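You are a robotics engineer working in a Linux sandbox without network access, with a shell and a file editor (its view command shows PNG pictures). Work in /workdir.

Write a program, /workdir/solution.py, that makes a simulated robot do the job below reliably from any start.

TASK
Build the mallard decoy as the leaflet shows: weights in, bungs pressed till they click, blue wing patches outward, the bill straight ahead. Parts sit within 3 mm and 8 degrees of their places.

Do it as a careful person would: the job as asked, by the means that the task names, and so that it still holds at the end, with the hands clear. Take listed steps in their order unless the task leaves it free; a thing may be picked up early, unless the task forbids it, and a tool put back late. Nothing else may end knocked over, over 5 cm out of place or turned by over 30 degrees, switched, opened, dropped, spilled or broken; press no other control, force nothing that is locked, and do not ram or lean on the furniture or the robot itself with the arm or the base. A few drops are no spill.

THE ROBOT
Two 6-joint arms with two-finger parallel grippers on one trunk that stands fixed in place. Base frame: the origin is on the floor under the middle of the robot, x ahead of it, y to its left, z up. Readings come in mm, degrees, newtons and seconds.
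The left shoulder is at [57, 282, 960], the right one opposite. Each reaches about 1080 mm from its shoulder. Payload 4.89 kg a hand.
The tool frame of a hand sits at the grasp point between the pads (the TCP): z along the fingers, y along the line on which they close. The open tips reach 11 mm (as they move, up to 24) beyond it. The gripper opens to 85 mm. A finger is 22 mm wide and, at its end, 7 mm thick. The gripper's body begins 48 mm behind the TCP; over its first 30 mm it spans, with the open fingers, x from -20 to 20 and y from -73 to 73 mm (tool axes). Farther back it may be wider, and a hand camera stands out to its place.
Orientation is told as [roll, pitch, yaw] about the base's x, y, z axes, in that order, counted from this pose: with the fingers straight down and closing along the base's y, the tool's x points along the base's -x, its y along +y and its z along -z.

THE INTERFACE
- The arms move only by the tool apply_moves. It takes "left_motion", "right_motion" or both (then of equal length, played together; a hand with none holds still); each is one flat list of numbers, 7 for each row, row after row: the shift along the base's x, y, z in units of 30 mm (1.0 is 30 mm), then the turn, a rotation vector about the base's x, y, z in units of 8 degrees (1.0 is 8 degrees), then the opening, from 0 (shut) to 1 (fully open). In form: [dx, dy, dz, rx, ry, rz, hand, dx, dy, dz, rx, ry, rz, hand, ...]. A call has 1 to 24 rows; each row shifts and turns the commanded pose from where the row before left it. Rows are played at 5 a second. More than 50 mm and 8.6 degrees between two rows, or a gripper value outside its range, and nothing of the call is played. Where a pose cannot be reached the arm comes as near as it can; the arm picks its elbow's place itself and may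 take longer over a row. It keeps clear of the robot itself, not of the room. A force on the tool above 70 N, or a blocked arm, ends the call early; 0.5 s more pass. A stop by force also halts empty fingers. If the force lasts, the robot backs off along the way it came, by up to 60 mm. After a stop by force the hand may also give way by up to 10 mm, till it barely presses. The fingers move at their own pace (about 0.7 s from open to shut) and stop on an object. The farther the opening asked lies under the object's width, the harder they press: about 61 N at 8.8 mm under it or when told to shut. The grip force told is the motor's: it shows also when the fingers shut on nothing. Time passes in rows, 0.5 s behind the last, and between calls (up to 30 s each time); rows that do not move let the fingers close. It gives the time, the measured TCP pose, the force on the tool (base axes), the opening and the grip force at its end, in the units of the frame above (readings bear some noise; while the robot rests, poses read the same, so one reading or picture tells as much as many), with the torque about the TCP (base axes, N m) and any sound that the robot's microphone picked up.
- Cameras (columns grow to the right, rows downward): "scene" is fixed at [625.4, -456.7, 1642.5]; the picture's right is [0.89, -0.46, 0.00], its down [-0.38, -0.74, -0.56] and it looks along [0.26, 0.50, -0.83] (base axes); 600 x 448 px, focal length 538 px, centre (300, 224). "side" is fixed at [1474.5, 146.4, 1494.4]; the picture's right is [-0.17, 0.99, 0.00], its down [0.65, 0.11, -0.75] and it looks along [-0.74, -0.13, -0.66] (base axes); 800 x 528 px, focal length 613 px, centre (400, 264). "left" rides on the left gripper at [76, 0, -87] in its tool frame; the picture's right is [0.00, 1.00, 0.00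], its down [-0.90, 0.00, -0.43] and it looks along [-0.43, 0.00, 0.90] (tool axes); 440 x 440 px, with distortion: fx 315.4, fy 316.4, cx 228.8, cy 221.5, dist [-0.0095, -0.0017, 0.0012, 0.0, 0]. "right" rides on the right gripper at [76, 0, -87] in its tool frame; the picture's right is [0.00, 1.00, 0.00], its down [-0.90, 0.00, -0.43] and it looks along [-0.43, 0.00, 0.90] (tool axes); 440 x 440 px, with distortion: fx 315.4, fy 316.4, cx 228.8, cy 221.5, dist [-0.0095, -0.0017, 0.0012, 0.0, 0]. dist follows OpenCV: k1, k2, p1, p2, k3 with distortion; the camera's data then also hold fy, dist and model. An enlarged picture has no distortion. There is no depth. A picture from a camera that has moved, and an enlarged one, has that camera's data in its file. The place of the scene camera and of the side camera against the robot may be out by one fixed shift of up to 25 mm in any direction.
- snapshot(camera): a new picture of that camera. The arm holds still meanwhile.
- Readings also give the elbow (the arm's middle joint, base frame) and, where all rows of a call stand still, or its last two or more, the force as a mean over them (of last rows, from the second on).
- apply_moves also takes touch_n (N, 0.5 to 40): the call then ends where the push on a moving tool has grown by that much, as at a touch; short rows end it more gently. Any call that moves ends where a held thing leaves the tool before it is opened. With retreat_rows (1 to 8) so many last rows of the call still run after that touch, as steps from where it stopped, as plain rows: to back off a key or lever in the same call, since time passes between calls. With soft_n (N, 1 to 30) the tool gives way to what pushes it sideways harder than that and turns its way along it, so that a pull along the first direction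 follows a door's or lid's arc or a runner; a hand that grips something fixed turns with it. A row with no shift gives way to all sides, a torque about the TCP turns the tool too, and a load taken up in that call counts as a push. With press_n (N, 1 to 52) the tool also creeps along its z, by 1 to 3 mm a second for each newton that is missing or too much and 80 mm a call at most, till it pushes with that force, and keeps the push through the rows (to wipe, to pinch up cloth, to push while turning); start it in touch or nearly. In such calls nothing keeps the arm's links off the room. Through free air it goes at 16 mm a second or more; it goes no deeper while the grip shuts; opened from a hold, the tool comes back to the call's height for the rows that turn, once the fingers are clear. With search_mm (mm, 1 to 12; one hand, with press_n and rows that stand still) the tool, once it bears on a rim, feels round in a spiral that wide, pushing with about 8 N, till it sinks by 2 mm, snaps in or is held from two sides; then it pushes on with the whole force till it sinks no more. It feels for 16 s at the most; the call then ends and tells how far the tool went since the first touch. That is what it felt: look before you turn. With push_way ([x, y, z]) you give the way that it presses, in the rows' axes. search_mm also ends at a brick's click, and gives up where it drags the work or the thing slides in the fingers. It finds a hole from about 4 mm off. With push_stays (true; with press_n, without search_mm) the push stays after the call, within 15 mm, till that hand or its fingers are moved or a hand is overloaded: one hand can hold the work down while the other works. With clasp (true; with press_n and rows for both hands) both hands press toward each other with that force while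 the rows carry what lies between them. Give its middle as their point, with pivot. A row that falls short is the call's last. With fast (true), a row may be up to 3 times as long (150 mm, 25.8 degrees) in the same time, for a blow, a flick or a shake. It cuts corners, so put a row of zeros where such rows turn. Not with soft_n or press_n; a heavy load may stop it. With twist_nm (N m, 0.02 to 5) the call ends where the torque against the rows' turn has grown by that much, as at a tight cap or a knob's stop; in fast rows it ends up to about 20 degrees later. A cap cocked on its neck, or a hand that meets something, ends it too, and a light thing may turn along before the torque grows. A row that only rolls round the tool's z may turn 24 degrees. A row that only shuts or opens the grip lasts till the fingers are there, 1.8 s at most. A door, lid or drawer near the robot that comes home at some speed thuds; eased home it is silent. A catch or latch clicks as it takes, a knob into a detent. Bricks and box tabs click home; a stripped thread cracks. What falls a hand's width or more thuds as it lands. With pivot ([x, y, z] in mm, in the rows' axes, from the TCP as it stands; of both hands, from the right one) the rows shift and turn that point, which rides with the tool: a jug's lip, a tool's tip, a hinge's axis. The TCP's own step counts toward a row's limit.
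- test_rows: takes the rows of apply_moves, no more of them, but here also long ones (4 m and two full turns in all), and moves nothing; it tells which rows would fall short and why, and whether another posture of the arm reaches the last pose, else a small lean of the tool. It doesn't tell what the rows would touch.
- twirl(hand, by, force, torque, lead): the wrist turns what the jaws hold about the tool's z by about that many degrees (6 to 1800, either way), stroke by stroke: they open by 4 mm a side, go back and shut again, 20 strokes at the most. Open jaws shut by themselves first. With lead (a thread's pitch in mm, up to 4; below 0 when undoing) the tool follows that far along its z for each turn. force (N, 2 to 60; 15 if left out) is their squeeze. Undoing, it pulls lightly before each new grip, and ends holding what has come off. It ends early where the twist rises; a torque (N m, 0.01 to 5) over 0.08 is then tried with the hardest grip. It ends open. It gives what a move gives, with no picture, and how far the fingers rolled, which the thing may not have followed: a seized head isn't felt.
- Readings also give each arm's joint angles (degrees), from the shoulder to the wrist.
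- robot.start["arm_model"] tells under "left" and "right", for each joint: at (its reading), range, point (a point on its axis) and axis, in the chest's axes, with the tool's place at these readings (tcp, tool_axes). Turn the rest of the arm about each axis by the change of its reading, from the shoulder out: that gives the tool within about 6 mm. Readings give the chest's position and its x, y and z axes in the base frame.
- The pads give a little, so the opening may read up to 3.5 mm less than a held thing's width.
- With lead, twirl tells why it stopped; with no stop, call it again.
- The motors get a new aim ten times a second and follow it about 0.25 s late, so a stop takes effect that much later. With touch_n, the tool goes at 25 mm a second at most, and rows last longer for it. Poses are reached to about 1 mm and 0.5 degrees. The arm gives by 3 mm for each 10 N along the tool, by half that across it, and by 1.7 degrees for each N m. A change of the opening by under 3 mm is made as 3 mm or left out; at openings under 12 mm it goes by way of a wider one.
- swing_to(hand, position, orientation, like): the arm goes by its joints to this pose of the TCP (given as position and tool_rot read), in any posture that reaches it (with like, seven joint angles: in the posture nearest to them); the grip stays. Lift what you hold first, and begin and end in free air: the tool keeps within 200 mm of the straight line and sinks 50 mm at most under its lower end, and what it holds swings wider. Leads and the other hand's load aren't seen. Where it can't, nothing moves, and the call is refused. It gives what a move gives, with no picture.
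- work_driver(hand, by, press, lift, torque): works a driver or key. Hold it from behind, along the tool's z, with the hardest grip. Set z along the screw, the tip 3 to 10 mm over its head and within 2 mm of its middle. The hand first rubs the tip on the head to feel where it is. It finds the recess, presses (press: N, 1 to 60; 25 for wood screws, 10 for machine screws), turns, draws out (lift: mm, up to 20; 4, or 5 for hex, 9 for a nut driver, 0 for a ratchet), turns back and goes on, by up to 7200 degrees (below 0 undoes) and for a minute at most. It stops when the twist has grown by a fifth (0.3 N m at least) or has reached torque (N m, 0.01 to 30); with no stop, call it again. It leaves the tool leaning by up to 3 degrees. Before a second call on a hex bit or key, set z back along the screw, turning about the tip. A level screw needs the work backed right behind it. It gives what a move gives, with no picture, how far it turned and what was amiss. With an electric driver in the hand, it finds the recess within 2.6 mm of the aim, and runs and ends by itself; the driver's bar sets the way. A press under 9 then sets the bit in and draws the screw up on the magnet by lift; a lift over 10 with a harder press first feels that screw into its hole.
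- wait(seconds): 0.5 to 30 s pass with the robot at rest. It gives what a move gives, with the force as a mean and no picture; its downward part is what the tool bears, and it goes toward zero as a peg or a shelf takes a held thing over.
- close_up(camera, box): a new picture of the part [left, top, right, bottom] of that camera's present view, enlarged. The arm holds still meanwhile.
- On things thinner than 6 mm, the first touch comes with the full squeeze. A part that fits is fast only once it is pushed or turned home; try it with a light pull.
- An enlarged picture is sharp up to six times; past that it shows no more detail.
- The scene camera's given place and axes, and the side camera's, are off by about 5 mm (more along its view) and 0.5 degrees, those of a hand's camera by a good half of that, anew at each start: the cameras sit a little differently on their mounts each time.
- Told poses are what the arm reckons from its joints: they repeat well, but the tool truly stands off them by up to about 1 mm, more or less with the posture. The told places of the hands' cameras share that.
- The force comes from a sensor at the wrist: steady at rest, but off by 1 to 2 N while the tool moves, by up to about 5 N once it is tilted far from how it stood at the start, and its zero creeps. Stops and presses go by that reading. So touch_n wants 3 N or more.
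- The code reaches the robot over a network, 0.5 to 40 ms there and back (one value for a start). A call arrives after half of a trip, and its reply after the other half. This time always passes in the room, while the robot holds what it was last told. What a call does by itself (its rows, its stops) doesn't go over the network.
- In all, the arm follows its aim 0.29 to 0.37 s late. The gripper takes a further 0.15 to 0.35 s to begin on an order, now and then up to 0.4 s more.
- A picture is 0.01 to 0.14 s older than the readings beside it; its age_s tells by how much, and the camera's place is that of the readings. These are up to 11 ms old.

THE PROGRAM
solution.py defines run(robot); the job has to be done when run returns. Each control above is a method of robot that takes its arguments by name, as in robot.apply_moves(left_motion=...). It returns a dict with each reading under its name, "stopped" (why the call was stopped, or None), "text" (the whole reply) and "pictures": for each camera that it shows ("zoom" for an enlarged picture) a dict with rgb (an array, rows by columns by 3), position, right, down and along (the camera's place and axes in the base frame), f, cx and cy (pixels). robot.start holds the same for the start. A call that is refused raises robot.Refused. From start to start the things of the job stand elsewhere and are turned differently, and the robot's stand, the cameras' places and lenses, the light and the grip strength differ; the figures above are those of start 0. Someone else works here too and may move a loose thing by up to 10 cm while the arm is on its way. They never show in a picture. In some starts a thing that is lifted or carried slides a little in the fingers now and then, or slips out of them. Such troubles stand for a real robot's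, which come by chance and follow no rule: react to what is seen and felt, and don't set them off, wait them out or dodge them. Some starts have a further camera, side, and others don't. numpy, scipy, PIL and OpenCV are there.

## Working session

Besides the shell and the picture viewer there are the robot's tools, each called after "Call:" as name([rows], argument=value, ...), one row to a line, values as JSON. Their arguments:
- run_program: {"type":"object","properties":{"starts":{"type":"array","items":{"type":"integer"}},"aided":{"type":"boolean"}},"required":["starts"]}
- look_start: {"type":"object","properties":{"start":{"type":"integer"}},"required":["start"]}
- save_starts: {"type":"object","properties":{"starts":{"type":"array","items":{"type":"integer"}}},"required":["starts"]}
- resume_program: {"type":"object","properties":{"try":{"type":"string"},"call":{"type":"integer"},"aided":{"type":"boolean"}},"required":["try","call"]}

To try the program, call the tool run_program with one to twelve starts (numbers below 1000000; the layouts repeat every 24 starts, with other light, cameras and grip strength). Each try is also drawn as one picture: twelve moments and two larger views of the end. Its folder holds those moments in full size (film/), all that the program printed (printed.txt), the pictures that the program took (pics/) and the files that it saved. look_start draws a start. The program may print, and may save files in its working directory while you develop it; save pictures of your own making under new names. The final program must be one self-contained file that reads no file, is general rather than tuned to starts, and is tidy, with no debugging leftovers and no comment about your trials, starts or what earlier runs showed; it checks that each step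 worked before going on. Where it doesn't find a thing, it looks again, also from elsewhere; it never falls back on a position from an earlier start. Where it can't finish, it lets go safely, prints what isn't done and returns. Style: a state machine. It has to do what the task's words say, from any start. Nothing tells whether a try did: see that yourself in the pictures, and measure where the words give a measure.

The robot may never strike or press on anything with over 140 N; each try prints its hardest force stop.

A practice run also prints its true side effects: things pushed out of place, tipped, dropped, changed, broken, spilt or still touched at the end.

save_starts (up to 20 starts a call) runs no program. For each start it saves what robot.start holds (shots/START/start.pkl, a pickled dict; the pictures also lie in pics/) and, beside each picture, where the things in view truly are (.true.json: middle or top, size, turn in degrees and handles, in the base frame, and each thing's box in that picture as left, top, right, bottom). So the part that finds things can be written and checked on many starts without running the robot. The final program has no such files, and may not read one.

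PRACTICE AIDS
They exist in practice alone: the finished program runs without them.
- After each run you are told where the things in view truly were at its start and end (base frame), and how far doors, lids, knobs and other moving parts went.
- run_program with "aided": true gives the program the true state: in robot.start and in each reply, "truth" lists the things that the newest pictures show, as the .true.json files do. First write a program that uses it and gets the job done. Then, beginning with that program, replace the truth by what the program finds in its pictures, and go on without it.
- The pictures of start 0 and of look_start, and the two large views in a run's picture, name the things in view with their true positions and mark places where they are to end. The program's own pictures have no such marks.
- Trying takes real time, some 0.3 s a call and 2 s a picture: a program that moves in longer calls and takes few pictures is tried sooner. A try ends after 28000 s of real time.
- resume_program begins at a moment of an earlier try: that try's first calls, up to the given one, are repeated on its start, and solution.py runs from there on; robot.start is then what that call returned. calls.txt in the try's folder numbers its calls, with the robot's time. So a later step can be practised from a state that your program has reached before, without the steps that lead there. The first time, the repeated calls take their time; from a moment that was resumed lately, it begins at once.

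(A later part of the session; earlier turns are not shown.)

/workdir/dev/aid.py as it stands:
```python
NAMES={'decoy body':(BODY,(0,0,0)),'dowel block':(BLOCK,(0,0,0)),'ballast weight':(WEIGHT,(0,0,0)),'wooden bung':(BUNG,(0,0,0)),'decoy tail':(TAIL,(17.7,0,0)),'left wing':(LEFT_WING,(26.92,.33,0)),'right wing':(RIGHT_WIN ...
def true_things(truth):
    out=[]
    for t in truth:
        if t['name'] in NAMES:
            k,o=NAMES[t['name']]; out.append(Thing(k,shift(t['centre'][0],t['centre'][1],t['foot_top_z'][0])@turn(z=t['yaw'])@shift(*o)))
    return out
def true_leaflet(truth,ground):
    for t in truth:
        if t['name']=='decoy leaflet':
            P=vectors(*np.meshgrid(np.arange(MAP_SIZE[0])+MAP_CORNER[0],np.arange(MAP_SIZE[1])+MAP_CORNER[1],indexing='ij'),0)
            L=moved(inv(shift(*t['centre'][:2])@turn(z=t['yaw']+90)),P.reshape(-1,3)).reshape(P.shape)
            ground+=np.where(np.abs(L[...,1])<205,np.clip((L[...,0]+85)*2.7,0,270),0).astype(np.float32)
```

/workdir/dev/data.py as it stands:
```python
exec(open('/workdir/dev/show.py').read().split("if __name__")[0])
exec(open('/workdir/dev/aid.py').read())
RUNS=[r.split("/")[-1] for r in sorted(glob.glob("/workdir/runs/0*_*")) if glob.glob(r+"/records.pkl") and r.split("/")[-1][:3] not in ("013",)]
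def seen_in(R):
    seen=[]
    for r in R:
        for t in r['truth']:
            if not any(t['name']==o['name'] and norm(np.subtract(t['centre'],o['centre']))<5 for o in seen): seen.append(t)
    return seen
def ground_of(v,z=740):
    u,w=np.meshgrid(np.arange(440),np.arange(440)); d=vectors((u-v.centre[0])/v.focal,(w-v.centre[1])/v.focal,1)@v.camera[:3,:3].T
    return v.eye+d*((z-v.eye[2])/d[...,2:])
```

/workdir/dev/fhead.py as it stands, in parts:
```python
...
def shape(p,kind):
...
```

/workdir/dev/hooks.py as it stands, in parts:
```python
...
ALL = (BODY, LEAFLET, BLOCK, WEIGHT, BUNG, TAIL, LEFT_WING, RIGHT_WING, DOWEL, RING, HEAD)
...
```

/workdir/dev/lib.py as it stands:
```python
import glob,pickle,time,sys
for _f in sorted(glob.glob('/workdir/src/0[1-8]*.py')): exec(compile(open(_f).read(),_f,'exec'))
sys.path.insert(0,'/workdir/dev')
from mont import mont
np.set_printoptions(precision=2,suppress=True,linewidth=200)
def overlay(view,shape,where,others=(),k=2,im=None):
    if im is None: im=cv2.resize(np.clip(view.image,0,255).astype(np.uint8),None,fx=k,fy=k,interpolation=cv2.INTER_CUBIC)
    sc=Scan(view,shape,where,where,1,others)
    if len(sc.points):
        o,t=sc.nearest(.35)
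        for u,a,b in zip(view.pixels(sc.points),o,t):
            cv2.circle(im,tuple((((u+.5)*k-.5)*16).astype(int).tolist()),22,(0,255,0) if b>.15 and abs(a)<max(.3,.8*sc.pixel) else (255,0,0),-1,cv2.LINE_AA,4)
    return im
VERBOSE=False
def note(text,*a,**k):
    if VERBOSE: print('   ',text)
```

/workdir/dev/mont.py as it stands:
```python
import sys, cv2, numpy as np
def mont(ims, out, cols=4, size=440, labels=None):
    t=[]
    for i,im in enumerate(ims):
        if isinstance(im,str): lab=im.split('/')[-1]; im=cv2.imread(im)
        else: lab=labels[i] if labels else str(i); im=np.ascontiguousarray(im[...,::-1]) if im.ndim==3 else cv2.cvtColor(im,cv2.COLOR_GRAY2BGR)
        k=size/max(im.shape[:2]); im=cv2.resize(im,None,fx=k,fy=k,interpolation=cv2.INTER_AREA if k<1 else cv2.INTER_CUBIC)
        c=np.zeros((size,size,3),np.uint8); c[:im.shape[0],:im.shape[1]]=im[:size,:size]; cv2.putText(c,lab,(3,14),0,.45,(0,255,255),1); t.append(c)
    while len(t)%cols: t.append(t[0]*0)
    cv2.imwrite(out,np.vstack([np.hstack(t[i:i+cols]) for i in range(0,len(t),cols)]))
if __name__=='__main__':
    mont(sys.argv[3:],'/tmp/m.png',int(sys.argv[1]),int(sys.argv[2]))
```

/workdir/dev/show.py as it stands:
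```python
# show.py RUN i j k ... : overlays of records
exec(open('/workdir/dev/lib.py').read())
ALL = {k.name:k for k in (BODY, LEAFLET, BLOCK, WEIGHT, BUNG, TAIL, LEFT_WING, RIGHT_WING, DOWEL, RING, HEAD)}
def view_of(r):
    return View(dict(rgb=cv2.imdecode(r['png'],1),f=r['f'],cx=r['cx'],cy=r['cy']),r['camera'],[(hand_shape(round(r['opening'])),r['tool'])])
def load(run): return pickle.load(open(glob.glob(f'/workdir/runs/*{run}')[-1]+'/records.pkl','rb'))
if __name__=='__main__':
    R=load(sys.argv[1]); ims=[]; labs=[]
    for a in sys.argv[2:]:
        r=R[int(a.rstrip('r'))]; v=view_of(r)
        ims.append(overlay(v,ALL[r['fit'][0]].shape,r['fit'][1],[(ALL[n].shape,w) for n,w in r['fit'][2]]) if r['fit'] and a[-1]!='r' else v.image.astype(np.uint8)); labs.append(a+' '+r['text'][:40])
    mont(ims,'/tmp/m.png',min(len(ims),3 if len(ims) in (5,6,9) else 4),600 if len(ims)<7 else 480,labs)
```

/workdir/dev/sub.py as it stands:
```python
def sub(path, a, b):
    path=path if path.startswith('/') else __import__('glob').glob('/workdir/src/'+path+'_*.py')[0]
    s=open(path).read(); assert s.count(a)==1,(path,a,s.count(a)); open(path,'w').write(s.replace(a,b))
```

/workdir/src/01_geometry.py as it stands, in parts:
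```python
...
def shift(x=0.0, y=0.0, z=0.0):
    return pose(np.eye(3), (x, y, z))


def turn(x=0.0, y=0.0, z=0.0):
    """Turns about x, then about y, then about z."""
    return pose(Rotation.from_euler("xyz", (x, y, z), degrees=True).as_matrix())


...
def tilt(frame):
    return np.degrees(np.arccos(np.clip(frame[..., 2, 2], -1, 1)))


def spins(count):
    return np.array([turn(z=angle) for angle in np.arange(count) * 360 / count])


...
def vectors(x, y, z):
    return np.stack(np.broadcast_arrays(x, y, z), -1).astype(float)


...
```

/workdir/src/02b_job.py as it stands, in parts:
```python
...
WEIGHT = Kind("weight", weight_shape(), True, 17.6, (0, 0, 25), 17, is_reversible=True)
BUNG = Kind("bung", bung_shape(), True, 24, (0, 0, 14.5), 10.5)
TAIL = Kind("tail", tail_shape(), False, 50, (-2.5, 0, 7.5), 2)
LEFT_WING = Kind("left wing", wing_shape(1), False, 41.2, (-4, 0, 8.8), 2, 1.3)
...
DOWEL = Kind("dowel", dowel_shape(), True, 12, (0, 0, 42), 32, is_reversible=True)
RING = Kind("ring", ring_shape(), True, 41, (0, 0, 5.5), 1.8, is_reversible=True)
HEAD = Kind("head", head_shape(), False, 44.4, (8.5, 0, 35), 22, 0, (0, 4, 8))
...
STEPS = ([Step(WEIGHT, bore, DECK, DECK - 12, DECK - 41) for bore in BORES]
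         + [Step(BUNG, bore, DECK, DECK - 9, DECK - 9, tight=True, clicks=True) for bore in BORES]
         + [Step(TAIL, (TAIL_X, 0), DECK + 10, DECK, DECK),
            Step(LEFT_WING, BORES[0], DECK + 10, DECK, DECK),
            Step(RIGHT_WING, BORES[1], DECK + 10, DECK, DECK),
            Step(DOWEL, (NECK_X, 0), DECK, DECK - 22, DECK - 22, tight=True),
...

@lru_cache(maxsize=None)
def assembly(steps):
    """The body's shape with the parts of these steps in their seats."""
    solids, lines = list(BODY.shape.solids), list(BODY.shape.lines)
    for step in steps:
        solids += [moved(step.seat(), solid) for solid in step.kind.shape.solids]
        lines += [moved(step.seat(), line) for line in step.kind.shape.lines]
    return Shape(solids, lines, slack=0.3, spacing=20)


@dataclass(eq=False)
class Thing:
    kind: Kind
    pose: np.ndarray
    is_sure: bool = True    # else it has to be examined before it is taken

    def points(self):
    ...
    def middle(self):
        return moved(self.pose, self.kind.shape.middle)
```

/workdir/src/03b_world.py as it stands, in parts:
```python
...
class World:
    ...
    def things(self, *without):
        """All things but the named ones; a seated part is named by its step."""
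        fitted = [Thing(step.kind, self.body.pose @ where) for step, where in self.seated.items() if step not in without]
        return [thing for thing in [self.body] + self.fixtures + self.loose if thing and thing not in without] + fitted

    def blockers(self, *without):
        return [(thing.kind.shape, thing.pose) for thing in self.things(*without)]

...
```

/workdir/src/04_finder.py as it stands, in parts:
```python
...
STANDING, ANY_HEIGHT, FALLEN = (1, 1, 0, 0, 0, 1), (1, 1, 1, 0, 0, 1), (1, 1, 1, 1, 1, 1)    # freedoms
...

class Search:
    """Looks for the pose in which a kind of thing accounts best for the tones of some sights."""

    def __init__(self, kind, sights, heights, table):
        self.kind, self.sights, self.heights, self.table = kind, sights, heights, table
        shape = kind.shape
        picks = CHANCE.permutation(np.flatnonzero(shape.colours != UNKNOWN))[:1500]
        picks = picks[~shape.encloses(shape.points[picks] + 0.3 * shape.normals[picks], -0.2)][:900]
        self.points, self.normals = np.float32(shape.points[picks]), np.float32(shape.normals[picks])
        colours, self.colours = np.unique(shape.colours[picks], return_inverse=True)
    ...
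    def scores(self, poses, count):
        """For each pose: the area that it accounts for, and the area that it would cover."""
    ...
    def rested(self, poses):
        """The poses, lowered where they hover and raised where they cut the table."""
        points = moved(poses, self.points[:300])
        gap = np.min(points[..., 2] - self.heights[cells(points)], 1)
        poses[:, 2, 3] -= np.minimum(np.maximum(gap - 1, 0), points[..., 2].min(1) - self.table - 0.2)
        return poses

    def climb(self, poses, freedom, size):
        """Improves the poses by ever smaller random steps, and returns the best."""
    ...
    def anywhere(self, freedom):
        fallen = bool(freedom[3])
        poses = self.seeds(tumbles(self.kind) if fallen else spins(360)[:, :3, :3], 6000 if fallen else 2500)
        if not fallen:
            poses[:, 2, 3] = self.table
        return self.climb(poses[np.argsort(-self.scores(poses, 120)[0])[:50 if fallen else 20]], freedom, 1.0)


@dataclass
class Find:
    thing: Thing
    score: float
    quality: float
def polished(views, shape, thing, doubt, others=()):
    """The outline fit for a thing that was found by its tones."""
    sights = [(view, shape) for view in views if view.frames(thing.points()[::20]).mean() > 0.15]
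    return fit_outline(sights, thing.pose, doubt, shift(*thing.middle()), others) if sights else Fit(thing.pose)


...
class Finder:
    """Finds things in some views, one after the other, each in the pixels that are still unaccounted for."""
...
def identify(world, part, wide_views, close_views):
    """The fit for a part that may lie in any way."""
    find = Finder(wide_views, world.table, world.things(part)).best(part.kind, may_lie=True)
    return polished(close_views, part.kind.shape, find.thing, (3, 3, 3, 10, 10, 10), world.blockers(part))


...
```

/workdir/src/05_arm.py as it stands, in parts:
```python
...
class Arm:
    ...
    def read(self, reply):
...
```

```bash
cd /workdir; cat > dev/exam.py <<'EOF'
# the EXAMINE cases of earlier runs
exec(open('/workdir/dev/data.py').read())
import io, zlib
def _known():
    d = {('k', k.name): k for k in ALL.values()}; d.update({('s', i): s for i, s in enumerate(STEPS)}); d[('r', 0)] = None
    d.update({('c', c.__name__): c for c in (Arm, World, Thing, Plan, Hold, Errand, Builder, State)})
    return d
def thaw(blob):
    d=_known()
    class U(pickle.Unpickler):
        def persistent_load(s,k): return d[tuple(k)]
    return U(io.BytesIO(zlib.decompress(blob))).load()
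def states(run): return pickle.load(open(f'/workdir/runs/{run}/states.pkl','rb'))
def cases(runs):
    for run in runs:
        S=states(run); R=load(run); calls=sorted(S)
        for c,n in zip(calls,calls[1:]+[10**9]):
            if S[c][0]!='EXAMINE': continue
            rec=[r for r in R if c<r['call']<=n and r['text'].startswith('examine')]
            if not rec: continue
            b=thaw(S[c][1]); part=b.part
            tr=[t for t in seen_in(rec) if t['name'] in NAMES and NAMES[t['name']][0] is part.kind]
            t=min(tr,key=lambda t:norm(part.middle()-t['centre'])) if tr else None
            yield run,c,b,part,[view_of(r) for r in rec if 'wide' in r['text']],[view_of(r) for r in rec if 'close' in r['text']],t
EOF
cat > /tmp/t9.py <<'EOF'
exec(open('/workdir/dev/exam.py').read())
runs=[r for r in RUNS if r[:3] in ('016','017','018','019')]
for run,c,b,part,wide,close,t in cases(runs):
    t0=time.process_time()
    fit=identify(b.world,part,wide,close); th=Thing(part.kind,fit.pose)
    print(run,c,part.kind.name,f"prior tilt {tilt(part.pose):.0f} | sup {fit.support:.2f} n {fit.count} tilt {tilt(fit.pose):.0f} | true",t and (t['tilt'],t['centre'],f"d {norm(th.middle()-t['centre']):.1f} prior d {norm(part.middle()-t['centre']):.1f}"),f"{time.process_time()-t0:.1f}s",flush=True)
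EOF
export OMP_NUM_THREADS=1; time python3 /tmp/t9.py
```

```text
017_start0 89 bung prior tilt 8 | sup 0.60 n 709 tilt 163 | true (0, [655.0, 145.0, 749.0], 'd 4.1 prior d 3.0') 1.4s
017_start4 195 ring prior tilt 0 | sup 0.00 n 0 tilt 179 | true (0, [793.0, 57.0, 744.0], 'd 1.1 prior d 76.9') 1.2s
017_start4 228 ring prior tilt 178 | sup 0.67 n 1118 tilt 180 | true (0, [793.0, 57.0, 744.0], 'd 1.0 prior d 1.5') 1.6s
017_start6 54 weight prior tilt 0 | sup 0.34 n 660 tilt 4 | true (0, [757.0, 360.0, 755.0], 'd 6.6 prior d 11.6') 1.4s
017_start6 88 weight prior tilt 170 | sup 0.57 n 661 tilt 3 | true (0, [757.0, 360.0, 755.0], 'd 1.3 prior d 10.0') 1.2s
017_start6 106 weight prior tilt 0 | sup 0.59 n 665 tilt 2 | true (0, [829.0, 324.0, 755.0], 'd 0.9 prior d 9.2') 1.3s
017_start6 134 weight prior tilt 0 | sup 0.54 n 662 tilt 2 | true (0, [752.0, -4.0, 755.0], 'd 1.0 prior d 9.7') 1.4s
017_start6 168 weight prior tilt 177 | sup 0.56 n 662 tilt 3 | true (0, [757.0, 360.0, 755.0], 'd 1.3 prior d 9.0') 1.3s
017_start6 179 weight prior tilt 67 | sup 0.00 n 0 tilt 0 | true (0, [757.0, 360.0, 755.0], 'd 614.5 prior d 472.6') 0.9s
017_start6 212 weight prior tilt 3 | sup 0.85 n 663 tilt 1 | true (0, [752.0, -4.0, 755.0], 'd 0.9 prior d 9.1') 1.4s
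017_start6 226 weight prior tilt 0 | sup 0.29 n 722 tilt 102 | true (0, [752.0, -4.0, 755.0], 'd 5.0 prior d 0.7') 1.3s
017_start6 242 weight prior tilt 0 | sup 0.60 n 674 tilt 178 | true (0, [752.0, -4.0, 755.0], 'd 0.9 prior d 0.9') 1.4s
017_start6 283 weight prior tilt 90 | sup 0.49 n 739 tilt 94 | true (90, [795.0, 304.0, 749.0], 'd 0.7 prior d 8.5') 1.3s
017_start6 320 weight prior tilt 101 | sup 0.51 n 735 tilt 90 | true (90, [795.0, 304.0, 749.0], 'd 1.1 prior d 10.5') 1.2s
017_start6 356 weight prior tilt 90 | sup 0.48 n 739 tilt 94 | true (90, [795.0, 304.0, 749.0], 'd 0.8 prior d 8.6') 1.3s
017_start6 393 weight prior tilt 101 | sup 0.45 n 735 tilt 95 | true (90, [795.0, 304.0, 749.0], 'd 0.9 prior d 11.5') 1.3s
018_start10 117 tail prior tilt 0 | sup 0.00 n 0 tilt 0 | true (0, [953.0, 348.0, 756.0], 'd 1.2 prior d 88.4') 1.2s
018_start10 147 tail prior tilt 5 | sup 0.67 n 550 tilt 1 | true (0, [953.0, 348.0, 756.0], 'd 1.1 prior d 2.4') 1.2s
018_start12 225 ring prior tilt 127 | sup 0.71 n 941 tilt 141 | true (39, [927.0, 155.0, 817.0], 'd 1.1 prior d 0.4') 1.7s
018_start12 282 head prior tilt 18 | sup 0.18 n 836 tilt 146 | true (18, [997.0, -134.0, 767.0], 'd 7.6 prior d 2.0') 1.5s
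018_start12 314 head prior tilt 17 | sup 0.19 n 780 tilt 141 | true (18, [997.0, -134.0, 767.0], 'd 5.2 prior d 1.9') 1.4s
018_start12 346 head prior tilt 17 | sup 0.78 n 658 tilt 18 | true (18, [997.0, -134.0, 767.0], 'd 0.3 prior d 1.5') 1.3s
018_start14 68 weight prior tilt 0 | sup 0.74 n 680 tilt 180 | true (0, [801.0, 413.0, 755.0], 'd 0.7 prior d 1.4') 1.2s
018_start16 132 tail prior tilt 0 | sup 0.81 n 196 tilt 1 | true (0, [661.0, 6.0, 756.0], 'd 1.6 prior d 69.9') 1.3s
018_start17 93 bung prior tilt 127 | sup 0.00 n 0 tilt 78 | true (0, [735.0, 173.0, 749.0], 'd 630.8 prior d 528.7') 0.8s
018_start17 143 bung prior tilt 8 | sup 0.00 n 0 tilt 5 | true (0, [735.0, 173.0, 749.0], 'd 67.6 prior d 2.1') 1.1s
018_start17 191 bung prior tilt 7 | sup 0.00 n 0 tilt 7 | true (0, [735.0, 173.0, 749.0], 'd 66.9 prior d 1.8') 1.1s
018_start17 200 bung prior tilt 126 | sup 0.00 n 0 tilt 140 | true (0, [735.0, 173.0, 749.0], 'd 632.6 prior d 525.1') 0.9s
018_start17 248 bung prior tilt 8 | sup 0.00 n 0 tilt 4 | true (0, [735.0, 173.0, 749.0], 'd 67.4 prior d 2.2') 1.1s
018_start17 277 bung prior tilt 7 | sup 0.00 n 0 tilt 8 | true (0, [735.0, 173.0, 749.0], 'd 67.0 prior d 1.6') 1.0s
018_start17 326 bung prior tilt 8 | sup 0.00 n 0 tilt 8 | true (0, [735.0, 173.0, 749.0], 'd 67.2 prior d 1.7') 1.0s
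018_start17 335 bung prior tilt 127 | sup 0.00 n 0 tilt 151 | true (0, [735.0, 173.0, 749.0], 'd 446.0 prior d 525.0') 0.8s
018_start17 367 bung prior tilt 8 | sup 0.00 n 0 tilt 5 | true (0, [735.0, 173.0, 749.0], 'd 67.2 prior d 1.9') 1.0s
018_start17 416 bung prior tilt 7 | sup 0.00 n 0 tilt 8 | true (0, [735.0, 173.0, 749.0], 'd 66.9 prior d 1.7') 1.0s
018_start17 464 bung prior tilt 8 | sup 0.00 n 0 tilt 0 | true (0, [735.0, 173.0, 749.0], 'd 67.3 prior d 2.0') 1.0s
018_start6 69 weight prior tilt 106 | sup 0.82 n 688 tilt 90 | true (90, [736.0, 390.0, 749.0], 'd 0.5 prior d 3.3') 1.2s
018_start6 240 right wing prior tilt 5 | sup 0.76 n 565 tilt 0 | true (0, [824.0, -296.0, 754.0], 'd 0.8 prior d 1.7') 1.4s
018_start6 312 dowel prior tilt 87 | sup 0.80 n 757 tilt 90 | true (90, [791.0, -55.0, 746.0], 'd 0.6 prior d 2.1') 1.4s
018_start7 140 tail prior tilt 0 | sup 0.86 n 202 tilt 0 | true (0, [990.0, 95.0, 756.0], 'd 0.6 prior d 66.8') 1.3s
019_start48 71 weight prior tilt 89 | sup 0.72 n 709 tilt 90 | true (90, [784.0, 64.0, 749.0], 'd 0.4 prior d 1.6') 1.4s
019_start48 133 weight prior tilt 90 | sup 0.89 n 660 tilt 90 | true (90, [989.0, 244.0, 749.0], 'd 0.6 prior d 1.1') 1.3s
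019_start48 218 bung prior tilt 173 | sup 0.80 n 686 tilt 177 | true (180, [701.0, 134.0, 749.0], 'd 1.1 prior d 2.3') 1.4s
019_start48 278 bung prior tilt 170 | sup 0.85 n 673 tilt 180 | true (180, [769.0, 252.0, 749.0], 'd 0.8 prior d 2.8') 1.5s
019_start48 374 tail prior tilt 24 | sup 0.44 n 468 tilt 40 | true (171, [867.0, 368.0, 753.0], 'd 0.3 prior d 3.3') 1.4s
019_start48 444 tail prior tilt 21 | sup 0.44 n 472 tilt 42 | true (171, [867.0, 368.0, 753.0], 'd 0.2 prior d 4.3') 1.3s
019_start48 552 tail prior tilt 34 | sup 0.46 n 467 tilt 42 | true (171, [867.0, 368.0, 753.0], 'd 0.3 prior d 3.8') 1.3s
019_start49 68 weight prior tilt 97 | sup 0.82 n 743 tilt 90 | true (90, [764.0, -103.0, 749.0], 'd 0.6 prior d 1.8') 1.4s
019_start49 149 bung prior tilt 169 | sup 0.30 n 1046 tilt 65 | true (180, [787.0, -81.0, 749.0], 'd 2.9 prior d 3.6') 1.6s
019_start49 208 bung prior tilt 166 | sup 0.49 n 668 tilt 170 | true (0, [737.0, 170.0, 749.0], 'd 8.2 prior d 4.6') 1.2s
019_start49 269 tail prior tilt 0 | sup 0.81 n 575 tilt 0 | true (0, [890.0, 98.0, 756.0], 'd 0.3 prior d 1.1') 1.4s
019_start49 380 dowel prior tilt 0 | sup 0.94 n 684 tilt 90 | true (90, [750.0, -267.0, 766.0], 'd 1.2 prior d 13.9') 1.3s
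019_start49 466 head prior tilt 145 | sup 0.25 n 807 tilt 146 | true (18, [883.0, -310.0, 767.0], 'd 9.1 prior d 4.2') 1.6s
019_start49 535 head prior tilt 146 | sup 0.22 n 850 tilt 146 | true (18, [883.0, -310.0, 767.0], 'd 7.3 prior d 5.0') 1.6s
019_start49 604 head prior tilt 108 | sup 0.10 n 619 tilt 121 | true (18, [883.0, -310.0, 767.0], 'd 993.9 prior d 936.7') 1.2s
019_start49 634 head prior tilt 152 | sup 0.88 n 644 tilt 18 | true (18, [883.0, -310.0, 767.0], 'd 1.5 prior d 5.6') 1.5s
019_start49 663 head prior tilt 106 | sup 0.13 n 579 tilt 117 | true (18, [883.0, -310.0, 767.0], 'd 986.8 prior d 937.0') 1.2s
019_start50 70 weight prior tilt 89 | sup 0.70 n 741 tilt 90 | true (90, [775.0, 27.0, 749.0], 'd 0.8 prior d 1.0') 1.4s
019_start50 128 weight prior tilt 100 | sup 0.60 n 686 tilt 90 | true (90, [765.0, 40.0, 749.0], 'd 0.4 prior d 2.1') 1.4s
019_start50 186 bung prior tilt 168 | sup 0.81 n 671 tilt 179 | true (180, [846.0, 327.0, 749.0], 'd 0.3 prior d 2.6') 1.3s
019_start50 285 tail prior tilt 0 | sup 0.77 n 554 tilt 1 | true (0, [796.0, 395.0, 756.0], 'd 1.2 prior d 1.3') 1.2s
019_start50 325 tail prior tilt 1 | sup 0.80 n 559 tilt 1 | true (0, [808.0, 345.0, 756.0], 'd 0.6 prior d 1.2') 1.3s
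019_start50 339 tail prior tilt 1 | sup 0.80 n 222 tilt 1 | true (0, [788.0, 399.0, 756.0], 'd 0.8 prior d 57.6') 1.2s
019_start50 394 left wing prior tilt 3 | sup 0.66 n 604 tilt 3 | true (0, [786.0, -270.0, 754.0], 'd 1.3 prior d 1.3') 1.5s
019_start50 433 left wing prior tilt 122 | sup 0.62 n 850 tilt 153 | true (154, [668.0, -153.0, 753.0], 'd 0.7 prior d 5.1') 1.5s
019_start51 85 weight prior tilt 4 | sup 0.77 n 670 tilt 1 | true (0, [651.0, 221.0, 755.0], 'd 0.2 prior d 1.6') 1.2s
019_start51 140 bung prior tilt 37 | sup 0.37 n 692 tilt 146 | true (70, [878.0, -59.0, 812.0], 'd 5.2 prior d 2.5') 1.4s
019_start51 208 bung prior tilt 165 | sup 0.37 n 690 tilt 144 | true (70, [878.0, -59.0, 812.0], 'd 4.5 prior d 1.4') 1.5s
019_start51 314 bung prior tilt 160 | sup 0.48 n 674 tilt 165 | true (0, [788.0, 224.0, 749.0], 'd 5.8 prior d 4.7') 1.3s
019_start51 343 bung prior tilt 34 | sup 0.89 n 1009 tilt 69 | true (70, [878.0, -59.0, 812.0], 'd 1.1 prior d 2.2') 1.5s
019_start51 353 bung prior tilt 122 | sup 0.00 n 0 tilt 0 | true (70, [878.0, -59.0, 812.0], 'd 543.9 prior d 594.0') 0.9s
019_start53 70 weight prior tilt 93 | sup 0.82 n 729 tilt 90 | true (90, [750.0, 311.0, 749.0], 'd 1.6 prior d 1.4') 1.2s
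019_start53 128 weight prior tilt 94 | sup 0.88 n 725 tilt 91 | true (90, [768.0, 284.0, 749.0], 'd 2.0 prior d 0.3') 1.3s
019_start53 184 bung prior tilt 156 | sup 0.43 n 721 tilt 141 | true (70, [992.0, 395.0, 751.0], 'd 0.5 prior d 2.0') 1.2s
019_start53 255 bung prior tilt 143 | sup 0.50 n 692 tilt 162 | true (0, [965.0, 202.0, 749.0], 'd 6.3 prior d 4.6') 1.4s
019_start53 364 bung prior tilt 146 | sup 0.78 n 1124 tilt 0 | true (0, [965.0, 202.0, 749.0], 'd 0.8 prior d 4.5') 1.5s
019_start53 376 bung prior tilt 126 | sup 0.33 n 704 tilt 132 | true (70, [992.0, 395.0, 751.0], 'd 1.1 prior d 5.0') 1.1s
019_start55 69 weight prior tilt 2 | sup 0.94 n 663 tilt 0 | true (0, [689.0, 210.0, 755.0], 'd 0.9 prior d 2.3') 1.1s
019_start55 129 weight prior tilt 92 | sup 0.78 n 690 tilt 90 | true (90, [774.0, 59.0, 749.0], 'd 1.5 prior d 1.5') 1.3s
019_start55 206 bung prior tilt 150 | sup 0.35 n 874 tilt 83 | true (1, [836.0, 78.0, 810.0], 'd 2.6 prior d 4.4') 1.4s
019_start55 308 right wing prior tilt 8 | sup 0.74 n 583 tilt 0 | true (0, [769.0, -270.0, 754.0], 'd 1.5 prior d 2.6') 1.4s
019_start55 409 head prior tilt 3 | sup 0.35 n 931 tilt 160 | true (0, [987.0, -103.0, 772.0], 'd 1.2 prior d 2.7') 1.5s
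019_start55 479 head prior tilt 164 | sup 0.33 n 927 tilt 163 | true (0, [987.0, -103.0, 772.0], 'd 3.5 prior d 6.0') 1.5s
019_start55 587 head prior tilt 164 | sup 0.33 n 931 tilt 160 | true (0, [987.0, -103.0, 772.0], 'd 1.6 prior d 6.3') 1.5s
019_start57 68 weight prior tilt 4 | sup 0.94 n 587 tilt 180 | true (0, [810.0, -47.0, 816.0], 'd 0.2 prior d 1.6') 1.4s
019_start57 127 weight prior tilt 91 | sup 0.82 n 730 tilt 90 | true (90, [991.0, 185.0, 749.0], 'd 1.4 prior d 2.5') 1.3s
019_start57 217 bung prior tilt 162 | sup 0.43 n 684 tilt 171 | true (70, [929.0, 233.0, 751.0], 'd 3.7 prior d 2.5') 1.1s
019_start57 286 bung prior tilt 37 | sup 0.41 n 681 tilt 168 | true (70, [929.0, 233.0, 751.0], 'd 3.8 prior d 2.4') 1.1s
019_start57 393 bung prior tilt 161 | sup 0.46 n 680 tilt 162 | true (70, [929.0, 233.0, 751.0], 'd 4.3 prior d 2.4') 1.1s
019_start58 70 weight prior tilt 177 | sup 0.89 n 684 tilt 179 | true (0, [871.0, 69.0, 816.0], 'd 0.8 prior d 2.3') 1.4s
019_start58 128 weight prior tilt 90 | sup 0.93 n 691 tilt 90 | true (90, [929.0, 356.0, 749.0], 'd 0.6 prior d 0.6') 1.3s
019_start58 203 bung prior tilt 120 | sup 0.37 n 772 tilt 92 | true (180, [959.0, 370.0, 749.0], 'd 2.6 prior d 7.4') 1.2s
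019_start58 282 tail prior tilt 47 | sup 0.39 n 491 tilt 40 | true (171, [933.0, 367.0, 753.0], 'd 1.2 prior d 4.4') 1.3s
019_start58 352 tail prior tilt 36 | sup 0.40 n 495 tilt 41 | true (171, [933.0, 367.0, 753.0], 'd 1.0 prior d 1.7') 1.3s
019_start58 460 tail prior tilt 24 | sup 0.38 n 493 tilt 41 | true (171, [933.0, 367.0, 753.0], 'd 1.0 prior d 3.9') 1.3s
real	2m8.838s
user	2m5.173s
sys	0m1.985s
```

```bash
cd /workdir; cat > /tmp/r1.py <<'EOF'
exec(open('/workdir/dev/lib.py').read())
def rests(kind):
    points = kind.shape.points
    planes = ConvexHull(points - points.mean(0), qhull_options="QJ").equations
    downs, depths = planes[:, :3], planes[:, 3]
    if kind.is_round:
        downs = vectors(np.hypot(downs[:, 0], downs[:, 1]), 0, downs[:, 2])
    order=np.argsort(-depths); downs=downs[order]; depths=depths[order]
    near = np.tril(downs @ downs.T > np.cos(np.radians(12)), -1)
    k=~near.any(1)
    return downs[k],depths[k]
for kind in (WEIGHT,BUNG,TAIL,LEFT_WING,DOWEL,RING,HEAD):
    d,h=rests(kind); print(kind.name,len(kind.shape.points),kind.shape.points.mean(0),[(round(np.degrees(np.arccos(-a[2]))),round(np.degrees(np.arctan2(a[1],a[0]))),round(-b,1)) for a,b in zip(d,h)])
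EOF
python3 /tmp/r1.py
```

```text
weight 978 [ 0.    0.   14.78] [(90, 0, np.float64(8.7)), (107, 0, np.float64(12.1)), (0, 0, np.float64(14.8)), (180, 0, np.float64(15.2)), (48, 0, np.float64(15.6)), (160, 0, np.float64(16.6))]
bung 1220 [ 0.    0.01 10.3 ] [(180, 0, np.float64(8.7)), (0, 0, np.float64(10.3)), (70, 0, np.float64(11.7)), (90, 0, np.float64(12.0)), (27, 0, np.float64(12.5)), (46, 0, np.float64(12.9)), (135, 0, np.float64(13.5))]
tail 2143 [-11.66  -0.    14.42] [(171, -5, np.float64(13.8)), (0, 155, np.float64(14.4)), (38, -178, np.float64(15.0)), (58, 169, np.float64(26.7)), (78, -139, np.float64(28.5)), (71, 64, np.float64(31.0)), (93, -149, np.float64(36.8)), (88, 159, np.float64(38.1)), (86, -174, np.float64(39.8))]
left wing 3617 [-21.12  -1.73  10.93] [(0, -109, np.float64(10.9)), (179, -138, np.float64(15.8)), (73, 92, np.float64(23.3)), (46, 113, np.float64(25.4)), (77, 150, np.float64(57.2)), (94, 7, np.float64(58.7)), (74, -141, np.float64(60.4)), (86, -144, np.float64(62.8)), (86, 162, np.float64(64.6)), (87, 180, np.float64(70.6))]
dowel 1122 [ 0.    0.   24.52] [(90, 0, np.float64(5.9)), (112, 0, np.float64(14.3)), (47, 0, np.float64(20.2)), (132, 0, np.float64(20.5)), (0, 0, np.float64(24.5)), (180, 0, np.float64(25.5))]
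ring 986 [0.   0.   4.26] [(0, 0, np.float64(4.3)), (180, 0, np.float64(4.7)), (163, 0, np.float64(9.8)), (34, 0, np.float64(14.3)), (114, 0, np.float64(20.2)), (90, 0, np.float64(20.4))]
head 5139 [13.93  0.   28.34] [(82, 81, np.float64(21.1)), (82, -81, np.float64(21.1)), (101, -75, np.float64(25.1)), (58, 72, np.float64(27.8)), (58, -72, np.float64(27.8)), (130, 60, np.float64(28.1)), (0, 120, np.float64(28.3)), (131, -58, np.float64(28.3)), (18, 5, np.float64(28.7)), (73, 65, np.float64(35.9)), (73, -65, np.float64(35.9)), (41, -6, np.float64(50.3)), (67, 45, np.float64(50.4)), (125, -18, np.float64(51.1)), (73, -40, np.float64(55.1)), (113, -26, np.float64(55.9)), (115, 18, np.float64(57.5)), (102, 27, np.float64(60.4)), (71, 29, np.float64(60.4)), (78, -27, np.float64(62.5))]
```

```bash
cd /workdir; cat > /tmp/r1.py <<'EOF'
exec(open('/workdir/dev/lib.py').read())
def rests(kind,tol):
    points = kind.shape.points
    planes = np.float32(ConvexHull(points - points.mean(0), qhull_options="QJ").equations)
    downs, heights = planes[:, :3], -planes[:, 3]
    steady = np.array([np.max(downs @ down * height - heights) < tol for down, height in zip(downs, heights)])
    downs=downs[steady][np.argsort(heights[steady])]; h=np.sort(heights[steady])
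    if kind.is_round:
        downs = vectors(np.hypot(downs[:, 0], downs[:, 1]), 0, downs[:, 2])
    kept=[]
    for d,hh in zip(downs,h):
        if all(d@o<0.966 for o,_ in kept): kept.append((d,hh))
    return kept
for tol in (0.02,0.1,0.3):
  for kind in (WEIGHT,BUNG,TAIL,LEFT_WING,DOWEL,RING,HEAD):
    print(tol,kind.name,[(round(np.degrees(np.arccos(-a[2]))),round(np.degrees(np.arctan2(a[1],a[0]))),round(float(b),1)) for a,b in rests(kind,tol)])
EOF
python3 /tmp/r1.py
```

```text
0.02 weight [(90, 0, 8.7), (0, 0, 14.8), (180, 0, 15.2)]
0.02 bung [(180, 0, 8.7), (0, 0, 10.3), (70, 0, 11.7), (90, 0, 12.0), (43, 0, 12.9)]
0.02 tail [(171, -5, 13.8), (0, 153, 14.4), (38, -178, 15.0), (94, -106, 22.7), (94, 106, 22.7)]
0.02 left wing [(0, 73, 10.9), (179, -138, 15.8)]
0.02 dowel [(90, 0, 5.9), (0, 0, 24.5), (180, 0, 25.5)]
0.02 ring [(0, 0, 4.3), (180, 0, 4.7), (90, 0, 20.4)]
0.02 head [(82, 81, 21.1), (82, -81, 21.1), (130, 60, 28.1), (0, 117, 28.3), (131, -58, 28.3), (18, 4, 28.7), (37, 58, 30.0), (37, -58, 30.0), (149, -9, 31.5), (84, -176, 36.1)]
0.1 weight [(90, 0, 8.7), (0, 0, 14.8), (180, 0, 15.2)]
0.1 bung [(180, 0, 8.7), (0, 0, 10.3), (70, 0, 11.7), (90, 0, 12.0), (43, 0, 12.9)]
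0.1 tail [(171, -5, 13.8), (0, 163, 14.4), (38, -178, 15.0), (94, -106, 22.7), (94, 106, 22.7)]
0.1 left wing [(0, -82, 10.9), (179, -138, 15.8), (165, -94, 15.9), (165, 109, 16.1), (149, -94, 16.3), (111, -93, 17.8), (93, -93, 18.4), (92, 100, 20.3)]
0.1 dowel [(90, 0, 5.9), (0, 0, 24.5), (180, 0, 25.5)]
0.1 ring [(0, 0, 4.3), (180, 0, 4.7), (90, 0, 20.4)]
0.1 head [(82, 81, 21.1), (82, -81, 21.1), (130, 60, 28.1), (0, 117, 28.3), (131, -58, 28.3), (18, 4, 28.7), (31, -53, 30.0), (37, 59, 30.0), (148, 15, 31.4), (84, 176, 36.1), (132, -175, 42.0)]
0.3 weight [(90, 0, 8.7), (0, 0, 14.8), (180, 0, 15.2), (159, 0, 16.6)]
0.3 bung [(180, 0, 8.7), (0, 0, 10.3), (70, 0, 11.7), (90, 0, 12.0), (46, 0, 12.9)]
0.3 tail [(171, -5, 13.8), (0, 34, 14.4), (38, -178, 15.0), (99, -103, 22.6), (99, 103, 22.6)]
0.3 left wing [(0, -42, 10.9), (179, -138, 15.8), (165, -94, 15.9), (165, 109, 16.1), (149, -94, 16.3), (134, -94, 16.9), (111, -93, 17.8), (93, -93, 18.4), (113, 100, 19.4), (92, 100, 20.3), (85, -1, 59.1)]
0.3 dowel [(90, 0, 5.9), (0, 0, 24.5), (180, 0, 25.5)]
0.3 ring [(0, 0, 4.3), (180, 0, 4.7), (90, 0, 20.4)]
0.3 head [(82, 81, 21.1), (82, -81, 21.1), (130, 60, 28.1), (0, 75, 28.3), (131, -58, 28.3), (18, 4, 28.7), (24, -40, 29.5), (29, 50, 29.8), (37, -59, 30.0), (147, 24, 31.2), (147, -22, 31.3), (84, 176, 36.1), (132, 172, 41.8)]
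```

```bash
cd /workdir; cat > /tmp/e.py <<'EOF'
exec(open('/workdir/dev/sub.py').read())
sub('04','''class Search:
''','''@lru_cache(maxsize=None)
def rests(kind):
    """The orientations in which a part can lie still on a flat top, each spun in six ways."""
    points, kept = kind.shape.points, []
    planes = ConvexHull(points - points.mean(0), qhull_options="QJ").equations
    for *down, depth in planes[np.argsort(-planes[:, 3])]:
        steady = np.max(planes[:, 3] - planes[:, :3] @ down * depth) < 0.1
        down = (np.hypot(*down[:2]), 0, down[2]) if kind.is_round else down
        if steady and all(np.dot(down, other) < np.cos(np.radians(15)) for other in kept):
            kept.append(down)
    turns = [turn(y=np.degrees(np.arccos(-z))) @ turn(z=-np.degrees(np.arctan2(y, x))) for x, y, z in kept]
    return [spin @ lying for lying in turns for spin in spins(6)]


class Search:
''')
sub('04','''        return self.climb(poses[np.argsort(-self.scores(poses, 120)[0])[:50 if fallen else 20]], freedom, 1.0)
''','''        return self.climb(poses[np.argsort(-self.scores(poses, 120)[0])[:50 if fallen else 20]], freedom, 1.0)

    def near(self, spot, lying):
        """The best pose that lies in this way, or spun a little, with its middle near the spot."""
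        where = shift(*spot) @ lying @ shift(*-self.kind.shape.middle)
        return self.climb(self.rested(where[None]), STANDING, 0.7)
''')
EOF
python3 /tmp/e.py; cat > /tmp/t9.py <<'EOF'
exec(open('/workdir/dev/exam.py').read())
runs=[r for r in RUNS if r[:3] in ('018','019')][int(sys.argv[1])::2]
for run,c,b,part,wide,close,t in cases(runs):
    if part.kind is WEIGHT and c>100: continue
    t0=time.process_time(); world=b.world
    search=Finder(wide,world.table,world.things(part)).search(part.kind)
    finds=[search.anywhere(FALLEN) for _ in range(3)]+[search.anywhere(STANDING)]
    top=max(finds,key=lambda f:f.score); spot=top.thing.middle()
    if norm(spot-part.middle())>20:
        print(run,c,part.kind.name,f'moved {norm(spot-part.middle()):.0f} q {top.quality:.2f}', t and f"d {norm(spot-t['centre']):.1f}"); continue
    finds+=[search.near(spot,l) for l in rests(part.kind)]
    t1=time.process_time(); best=max(f.score for f in finds)
    fits=[(polished(close,part.kind.shape,f.thing,(3,3,3,10,10,10),world.blockers(part)),f,i) for i,f in enumerate(finds) if f.score>0.55*best]
    fits.sort(key=lambda a:-a[0].support)
    fit,f,i=fits[0]; th=Thing(part.kind,fit.pose)
    wrong=[a[0].support for a in fits if abs(tilt(a[0].pose)-tilt(fit.pose))>15 and not (part.kind.is_reversible and abs(180-tilt(a[0].pose)-tilt(fit.pose))<15)]
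    print(run,c,part.kind.name,f"q {top.quality:.2f} | sup {fit.support:.2f} n {fit.count} tilt {tilt(fit.pose):.0f} tone {f.score/best:.2f} idx {i} hits {sum(a[0].support>fit.support-.05 for a in fits)}/{len(fits)}/{len(finds)} wrong {max(wrong+[0]):.2f} | true",t and (t['tilt'],f"d {norm(th.middle()-t['centre']):.1f}"),f"{t1-t0:.1f}s {time.process_time()-t1:.1f}s",flush=True)
EOF
export OMP_NUM_THREADS=1; (python3 /tmp/t9.py 0 > /tmp/o0.txt 2>&1 &  python3 /tmp/t9.py 1 > /tmp/o1.txt 2>&1; wait); cat /tmp/o0.txt /tmp/o1.txt | sort
```

```text
018_start10 117 tail moved 89 q 0.96 d 1.2
018_start10 147 tail q 0.95 | sup 0.68 n 550 tilt 1 tone 0.99 idx 2 hits 6/6/34 wrong 0.00 | true (0, 'd 1.1') 3.3s 1.2s
018_start12 225 ring q 0.67 | sup 0.72 n 942 tilt 141 tone 0.99 idx 1 hits 3/7/22 wrong 0.31 | true (39, 'd 1.1') 2.9s 2.3s
018_start12 282 head q 0.61 | sup 0.78 n 659 tilt 18 tone 0.99 idx 1 hits 7/31/70 wrong 0.20 | true (18, 'd 0.4') 6.2s 12.8s
018_start12 314 head q 0.64 | sup 0.80 n 664 tilt 18 tone 0.87 idx 35 hits 6/25/70 wrong 0.23 | true (18, 'd 0.4') 6.3s 10.5s
018_start12 346 head q 0.83 | sup 0.78 n 658 tilt 18 tone 1.00 idx 2 hits 6/26/70 wrong 0.21 | true (18, 'd 0.3') 6.1s 10.8s
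018_start14 68 weight q 0.70 | sup 0.75 n 668 tilt 0 tone 0.94 idx 3 hits 16/16/22 wrong 0.00 | true (0, 'd 0.7') 2.5s 3.6s
018_start16 132 tail moved 71 q 0.95 d 1.5
018_start17 143 bung moved 69 q 0.91 d 67.5
018_start17 191 bung moved 68 q 0.95 d 66.9
018_start17 200 bung moved 186 q 0.21 d 631.7
018_start17 248 bung moved 69 q 0.93 d 67.8
018_start17 277 bung moved 67 q 0.76 d 66.1
018_start17 326 bung moved 68 q 0.97 d 67.0
018_start17 335 bung moved 154 q 0.01 d 444.4
018_start17 367 bung moved 68 q 0.97 d 67.1
018_start17 416 bung moved 68 q 0.97 d 66.9
018_start17 464 bung moved 69 q 0.98 d 67.0
018_start17 93 bung moved 180 q 0.19 d 630.0
018_start6 240 right wing q 0.92 | sup 0.76 n 565 tilt 0 tone 1.00 idx 1 hits 8/8/52 wrong 0.00 | true (0, 'd 0.8') 5.0s 1.9s
018_start6 312 dowel q 0.95 | sup 0.80 n 752 tilt 90 tone 1.00 idx 4 hits 9/9/22 wrong 0.00 | true (90, 'd 0.6') 2.8s 2.1s
018_start6 69 weight q 0.96 | sup 0.83 n 685 tilt 90 tone 1.00 idx 6 hits 9/9/22 wrong 0.00 | true (90, 'd 0.6') 2.5s 2.0s
018_start7 140 tail moved 66 q 0.95 d 0.9
019_start48 218 bung q 0.73 | sup 0.80 n 684 tilt 176 tone 0.95 idx 5 hits 9/34/34 wrong 0.59 | true (180, 'd 1.1') 3.6s 10.2s
019_start48 278 bung q 0.67 | sup 0.86 n 675 tilt 180 tone 0.97 idx 7 hits 8/34/34 wrong 0.62 | true (180, 'd 0.8') 3.4s 11.7s
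019_start48 374 tail q 0.74 | sup 0.90 n 640 tilt 171 tone 0.65 idx 4 hits 3/12/34 wrong 0.46 | true (171, 'd 0.3') 3.3s 2.5s
019_start48 444 tail q 0.73 | sup 0.87 n 642 tilt 171 tone 0.73 idx 4 hits 3/15/34 wrong 0.46 | true (171, 'd 0.4') 3.6s 3.1s
019_start48 552 tail q 0.76 | sup 0.87 n 637 tilt 171 tone 0.74 idx 8 hits 3/12/34 wrong 0.46 | true (171, 'd 0.5') 3.6s 2.2s
019_start48 71 weight q 0.95 | sup 0.75 n 712 tilt 90 tone 1.00 idx 9 hits 7/9/22 wrong 0.00 | true (90, 'd 0.4') 2.6s 2.3s
019_start49 149 bung q 0.81 | sup 0.79 n 684 tilt 176 tone 0.98 idx 6 hits 9/34/34 wrong 0.56 | true (180, 'd 1.0') 3.6s 11.5s
019_start49 208 bung q 0.95 | sup 0.78 n 1144 tilt 0 tone 1.00 idx 14 hits 10/34/34 wrong 0.59 | true (0, 'd 1.0') 3.5s 10.6s
019_start49 269 tail q 0.95 | sup 0.81 n 575 tilt 0 tone 0.99 idx 0 hits 7/7/34 wrong 0.00 | true (0, 'd 0.3') 3.4s 1.4s
019_start49 380 dowel q 0.85 | sup 0.95 n 697 tilt 90 tone 1.00 idx 0 hits 9/9/22 wrong 0.00 | true (90, 'd 1.2') 2.6s 2.1s
019_start49 466 head q 0.69 | sup 0.90 n 670 tilt 18 tone 0.81 idx 23 hits 10/26/70 wrong 0.24 | true (18, 'd 1.6') 6.8s 10.6s
019_start49 535 head q 0.68 | sup 0.90 n 668 tilt 18 tone 1.00 idx 0 hits 9/25/70 wrong 0.28 | true (18, 'd 1.6') 6.4s 10.1s
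019_start49 604 head moved 78 q 0.02 d 985.8
019_start49 634 head q 0.89 | sup 0.88 n 644 tilt 18 tone 0.99 idx 34 hits 12/27/70 wrong 0.24 | true (18, 'd 1.5') 6.8s 11.0s
019_start49 663 head moved 84 q 0.00 d 982.1
019_start49 68 weight q 0.95 | sup 0.83 n 740 tilt 90 tone 0.97 idx 6 hits 9/9/22 wrong 0.00 | true (90, 'd 0.6') 2.7s 2.3s
019_start50 186 bung q 0.78 | sup 0.86 n 676 tilt 178 tone 0.99 idx 2 hits 6/34/34 wrong 0.57 | true (180, 'd 0.3') 3.6s 10.1s
019_start50 285 tail q 0.93 | sup 0.78 n 554 tilt 1 tone 1.00 idx 0 hits 7/7/34 wrong 0.00 | true (0, 'd 1.2') 3.6s 1.5s
019_start50 325 tail q 0.95 | sup 0.81 n 559 tilt 1 tone 1.00 idx 3 hits 8/9/34 wrong 0.16 | true (0, 'd 0.6') 3.6s 1.9s
019_start50 339 tail moved 58 q 0.95 d 0.7
019_start50 394 left wing q 0.88 | sup 0.66 n 602 tilt 1 tone 1.00 idx 0 hits 7/7/52 wrong 0.00 | true (0, 'd 1.0') 5.2s 1.9s
019_start50 433 left wing q 0.67 | sup 0.62 n 850 tilt 153 tone 0.96 idx 30 hits 8/14/52 wrong 0.36 | true (154, 'd 0.8') 5.1s 4.7s
019_start50 70 weight q 0.96 | sup 0.76 n 744 tilt 90 tone 1.00 idx 0 hits 6/9/22 wrong 0.00 | true (90, 'd 0.8') 2.8s 2.5s
019_start51 140 bung q 0.74 | sup 0.93 n 917 tilt 69 tone 0.97 idx 21 hits 4/33/34 wrong 0.39 | true (70, 'd 1.1') 3.8s 11.6s
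019_start51 208 bung q 0.76 | sup 0.91 n 916 tilt 69 tone 0.89 idx 19 hits 5/33/34 wrong 0.36 | true (70, 'd 1.1') 3.7s 11.9s
019_start51 314 bung q 0.93 | sup 0.91 n 1121 tilt 0 tone 1.00 idx 13 hits 7/34/34 wrong 0.55 | true (0, 'd 0.9') 3.5s 10.4s
019_start51 343 bung q 0.91 | sup 0.90 n 1007 tilt 70 tone 0.99 idx 2 hits 5/33/34 wrong 0.38 | true (70, 'd 1.1') 3.6s 12.3s
019_start51 353 bung moved 235 q 0.00 d 428.6
019_start51 85 weight q 0.93 | sup 0.78 n 670 tilt 1 tone 0.95 idx 0 hits 16/16/22 wrong 0.00 | true (0, 'd 0.2') 2.8s 3.8s
019_start53 184 bung q 0.82 | sup 0.80 n 875 tilt 70 tone 0.88 idx 29 hits 5/34/34 wrong 0.41 | true (70, 'd 1.3') 3.2s 10.2s
019_start53 255 bung q 0.92 | sup 0.78 n 1124 tilt 0 tone 0.86 idx 3 hits 7/34/34 wrong 0.56 | true (0, 'd 1.1') 3.4s 9.4s
019_start53 364 bung q 0.92 | sup 0.78 n 1124 tilt 0 tone 0.87 idx 11 hits 7/34/34 wrong 0.58 | true (0, 'd 0.8') 3.4s 10.1s
019_start53 376 bung q 0.82 | sup 0.89 n 791 tilt 70 tone 0.82 idx 22 hits 2/34/34 wrong 0.47 | true (70, 'd 1.5') 3.3s 10.1s
019_start53 70 weight q 0.94 | sup 0.83 n 729 tilt 90 tone 0.99 idx 0 hits 9/9/22 wrong 0.00 | true (90, 'd 1.6') 2.2s 2.1s
019_start55 206 bung q 0.85 | sup 0.69 n 1140 tilt 2 tone 0.98 idx 10 hits 9/33/34 wrong 0.61 | true (1, 'd 0.4') 3.4s 12.8s
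019_start55 308 right wing q 0.74 | sup 0.77 n 587 tilt 1 tone 0.95 idx 9 hits 8/8/52 wrong 0.00 | true (0, 'd 1.5') 5.1s 1.9s
019_start55 409 head q 0.77 | sup 0.89 n 711 tilt 0 tone 0.66 idx 37 hits 6/20/70 wrong 0.40 | true (0, 'd 1.4') 5.8s 8.1s
019_start55 479 head q 0.76 | sup 0.84 n 714 tilt 0 tone 0.66 idx 38 hits 5/23/70 wrong 0.36 | true (0, 'd 1.2') 5.7s 9.3s
019_start55 587 head q 0.82 | sup 0.75 n 714 tilt 0 tone 0.99 idx 2 hits 10/31/70 wrong 0.34 | true (0, 'd 1.4') 6.1s 11.9s
019_start55 69 weight q 0.77 | sup 0.93 n 663 tilt 0 tone 0.92 idx 14 hits 16/16/22 wrong 0.00 | true (0, 'd 0.9') 2.6s 3.8s
019_start57 217 bung q 0.81 | sup 0.88 n 971 tilt 69 tone 0.76 idx 26 hits 3/34/34 wrong 0.47 | true (70, 'd 1.1') 3.3s 9.9s
019_start57 286 bung q 0.82 | sup 0.81 n 971 tilt 70 tone 0.77 idx 27 hits 1/34/34 wrong 0.45 | true (70, 'd 0.7') 3.0s 9.8s
019_start57 393 bung q 0.81 | sup 0.90 n 971 tilt 69 tone 0.81 idx 21 hits 3/34/34 wrong 0.45 | true (70, 'd 1.0') 3.2s 10.0s
019_start57 68 weight q 0.54 | sup 0.94 n 572 tilt 0 tone 0.79 idx 15 hits 15/15/22 wrong 0.00 | true (0, 'd 0.2') 2.7s 3.5s
019_start58 203 bung q 0.82 | sup 0.93 n 693 tilt 180 tone 0.99 idx 4 hits 6/34/34 wrong 0.68 | true (180, 'd 0.5') 2.8s 9.9s
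019_start58 282 tail q 0.77 | sup 0.79 n 650 tilt 171 tone 0.77 idx 5 hits 2/9/34 wrong 0.41 | true (171, 'd 0.7') 3.4s 1.7s
019_start58 352 tail q 0.79 | sup 0.82 n 655 tilt 171 tone 0.77 idx 5 hits 2/7/34 wrong 0.40 | true (171, 'd 0.7') 3.4s 1.4s
019_start58 460 tail q 0.77 | sup 0.83 n 660 tilt 171 tone 0.71 idx 5 hits 2/9/34 wrong 0.40 | true (171, 'd 0.6') 3.4s 1.8s
019_start58 70 weight q 0.72 | sup 0.91 n 683 tilt 180 tone 1.00 idx 20 hits 15/15/22 wrong 0.00 | true (0, 'd 0.8') 2.6s 3.8s
```

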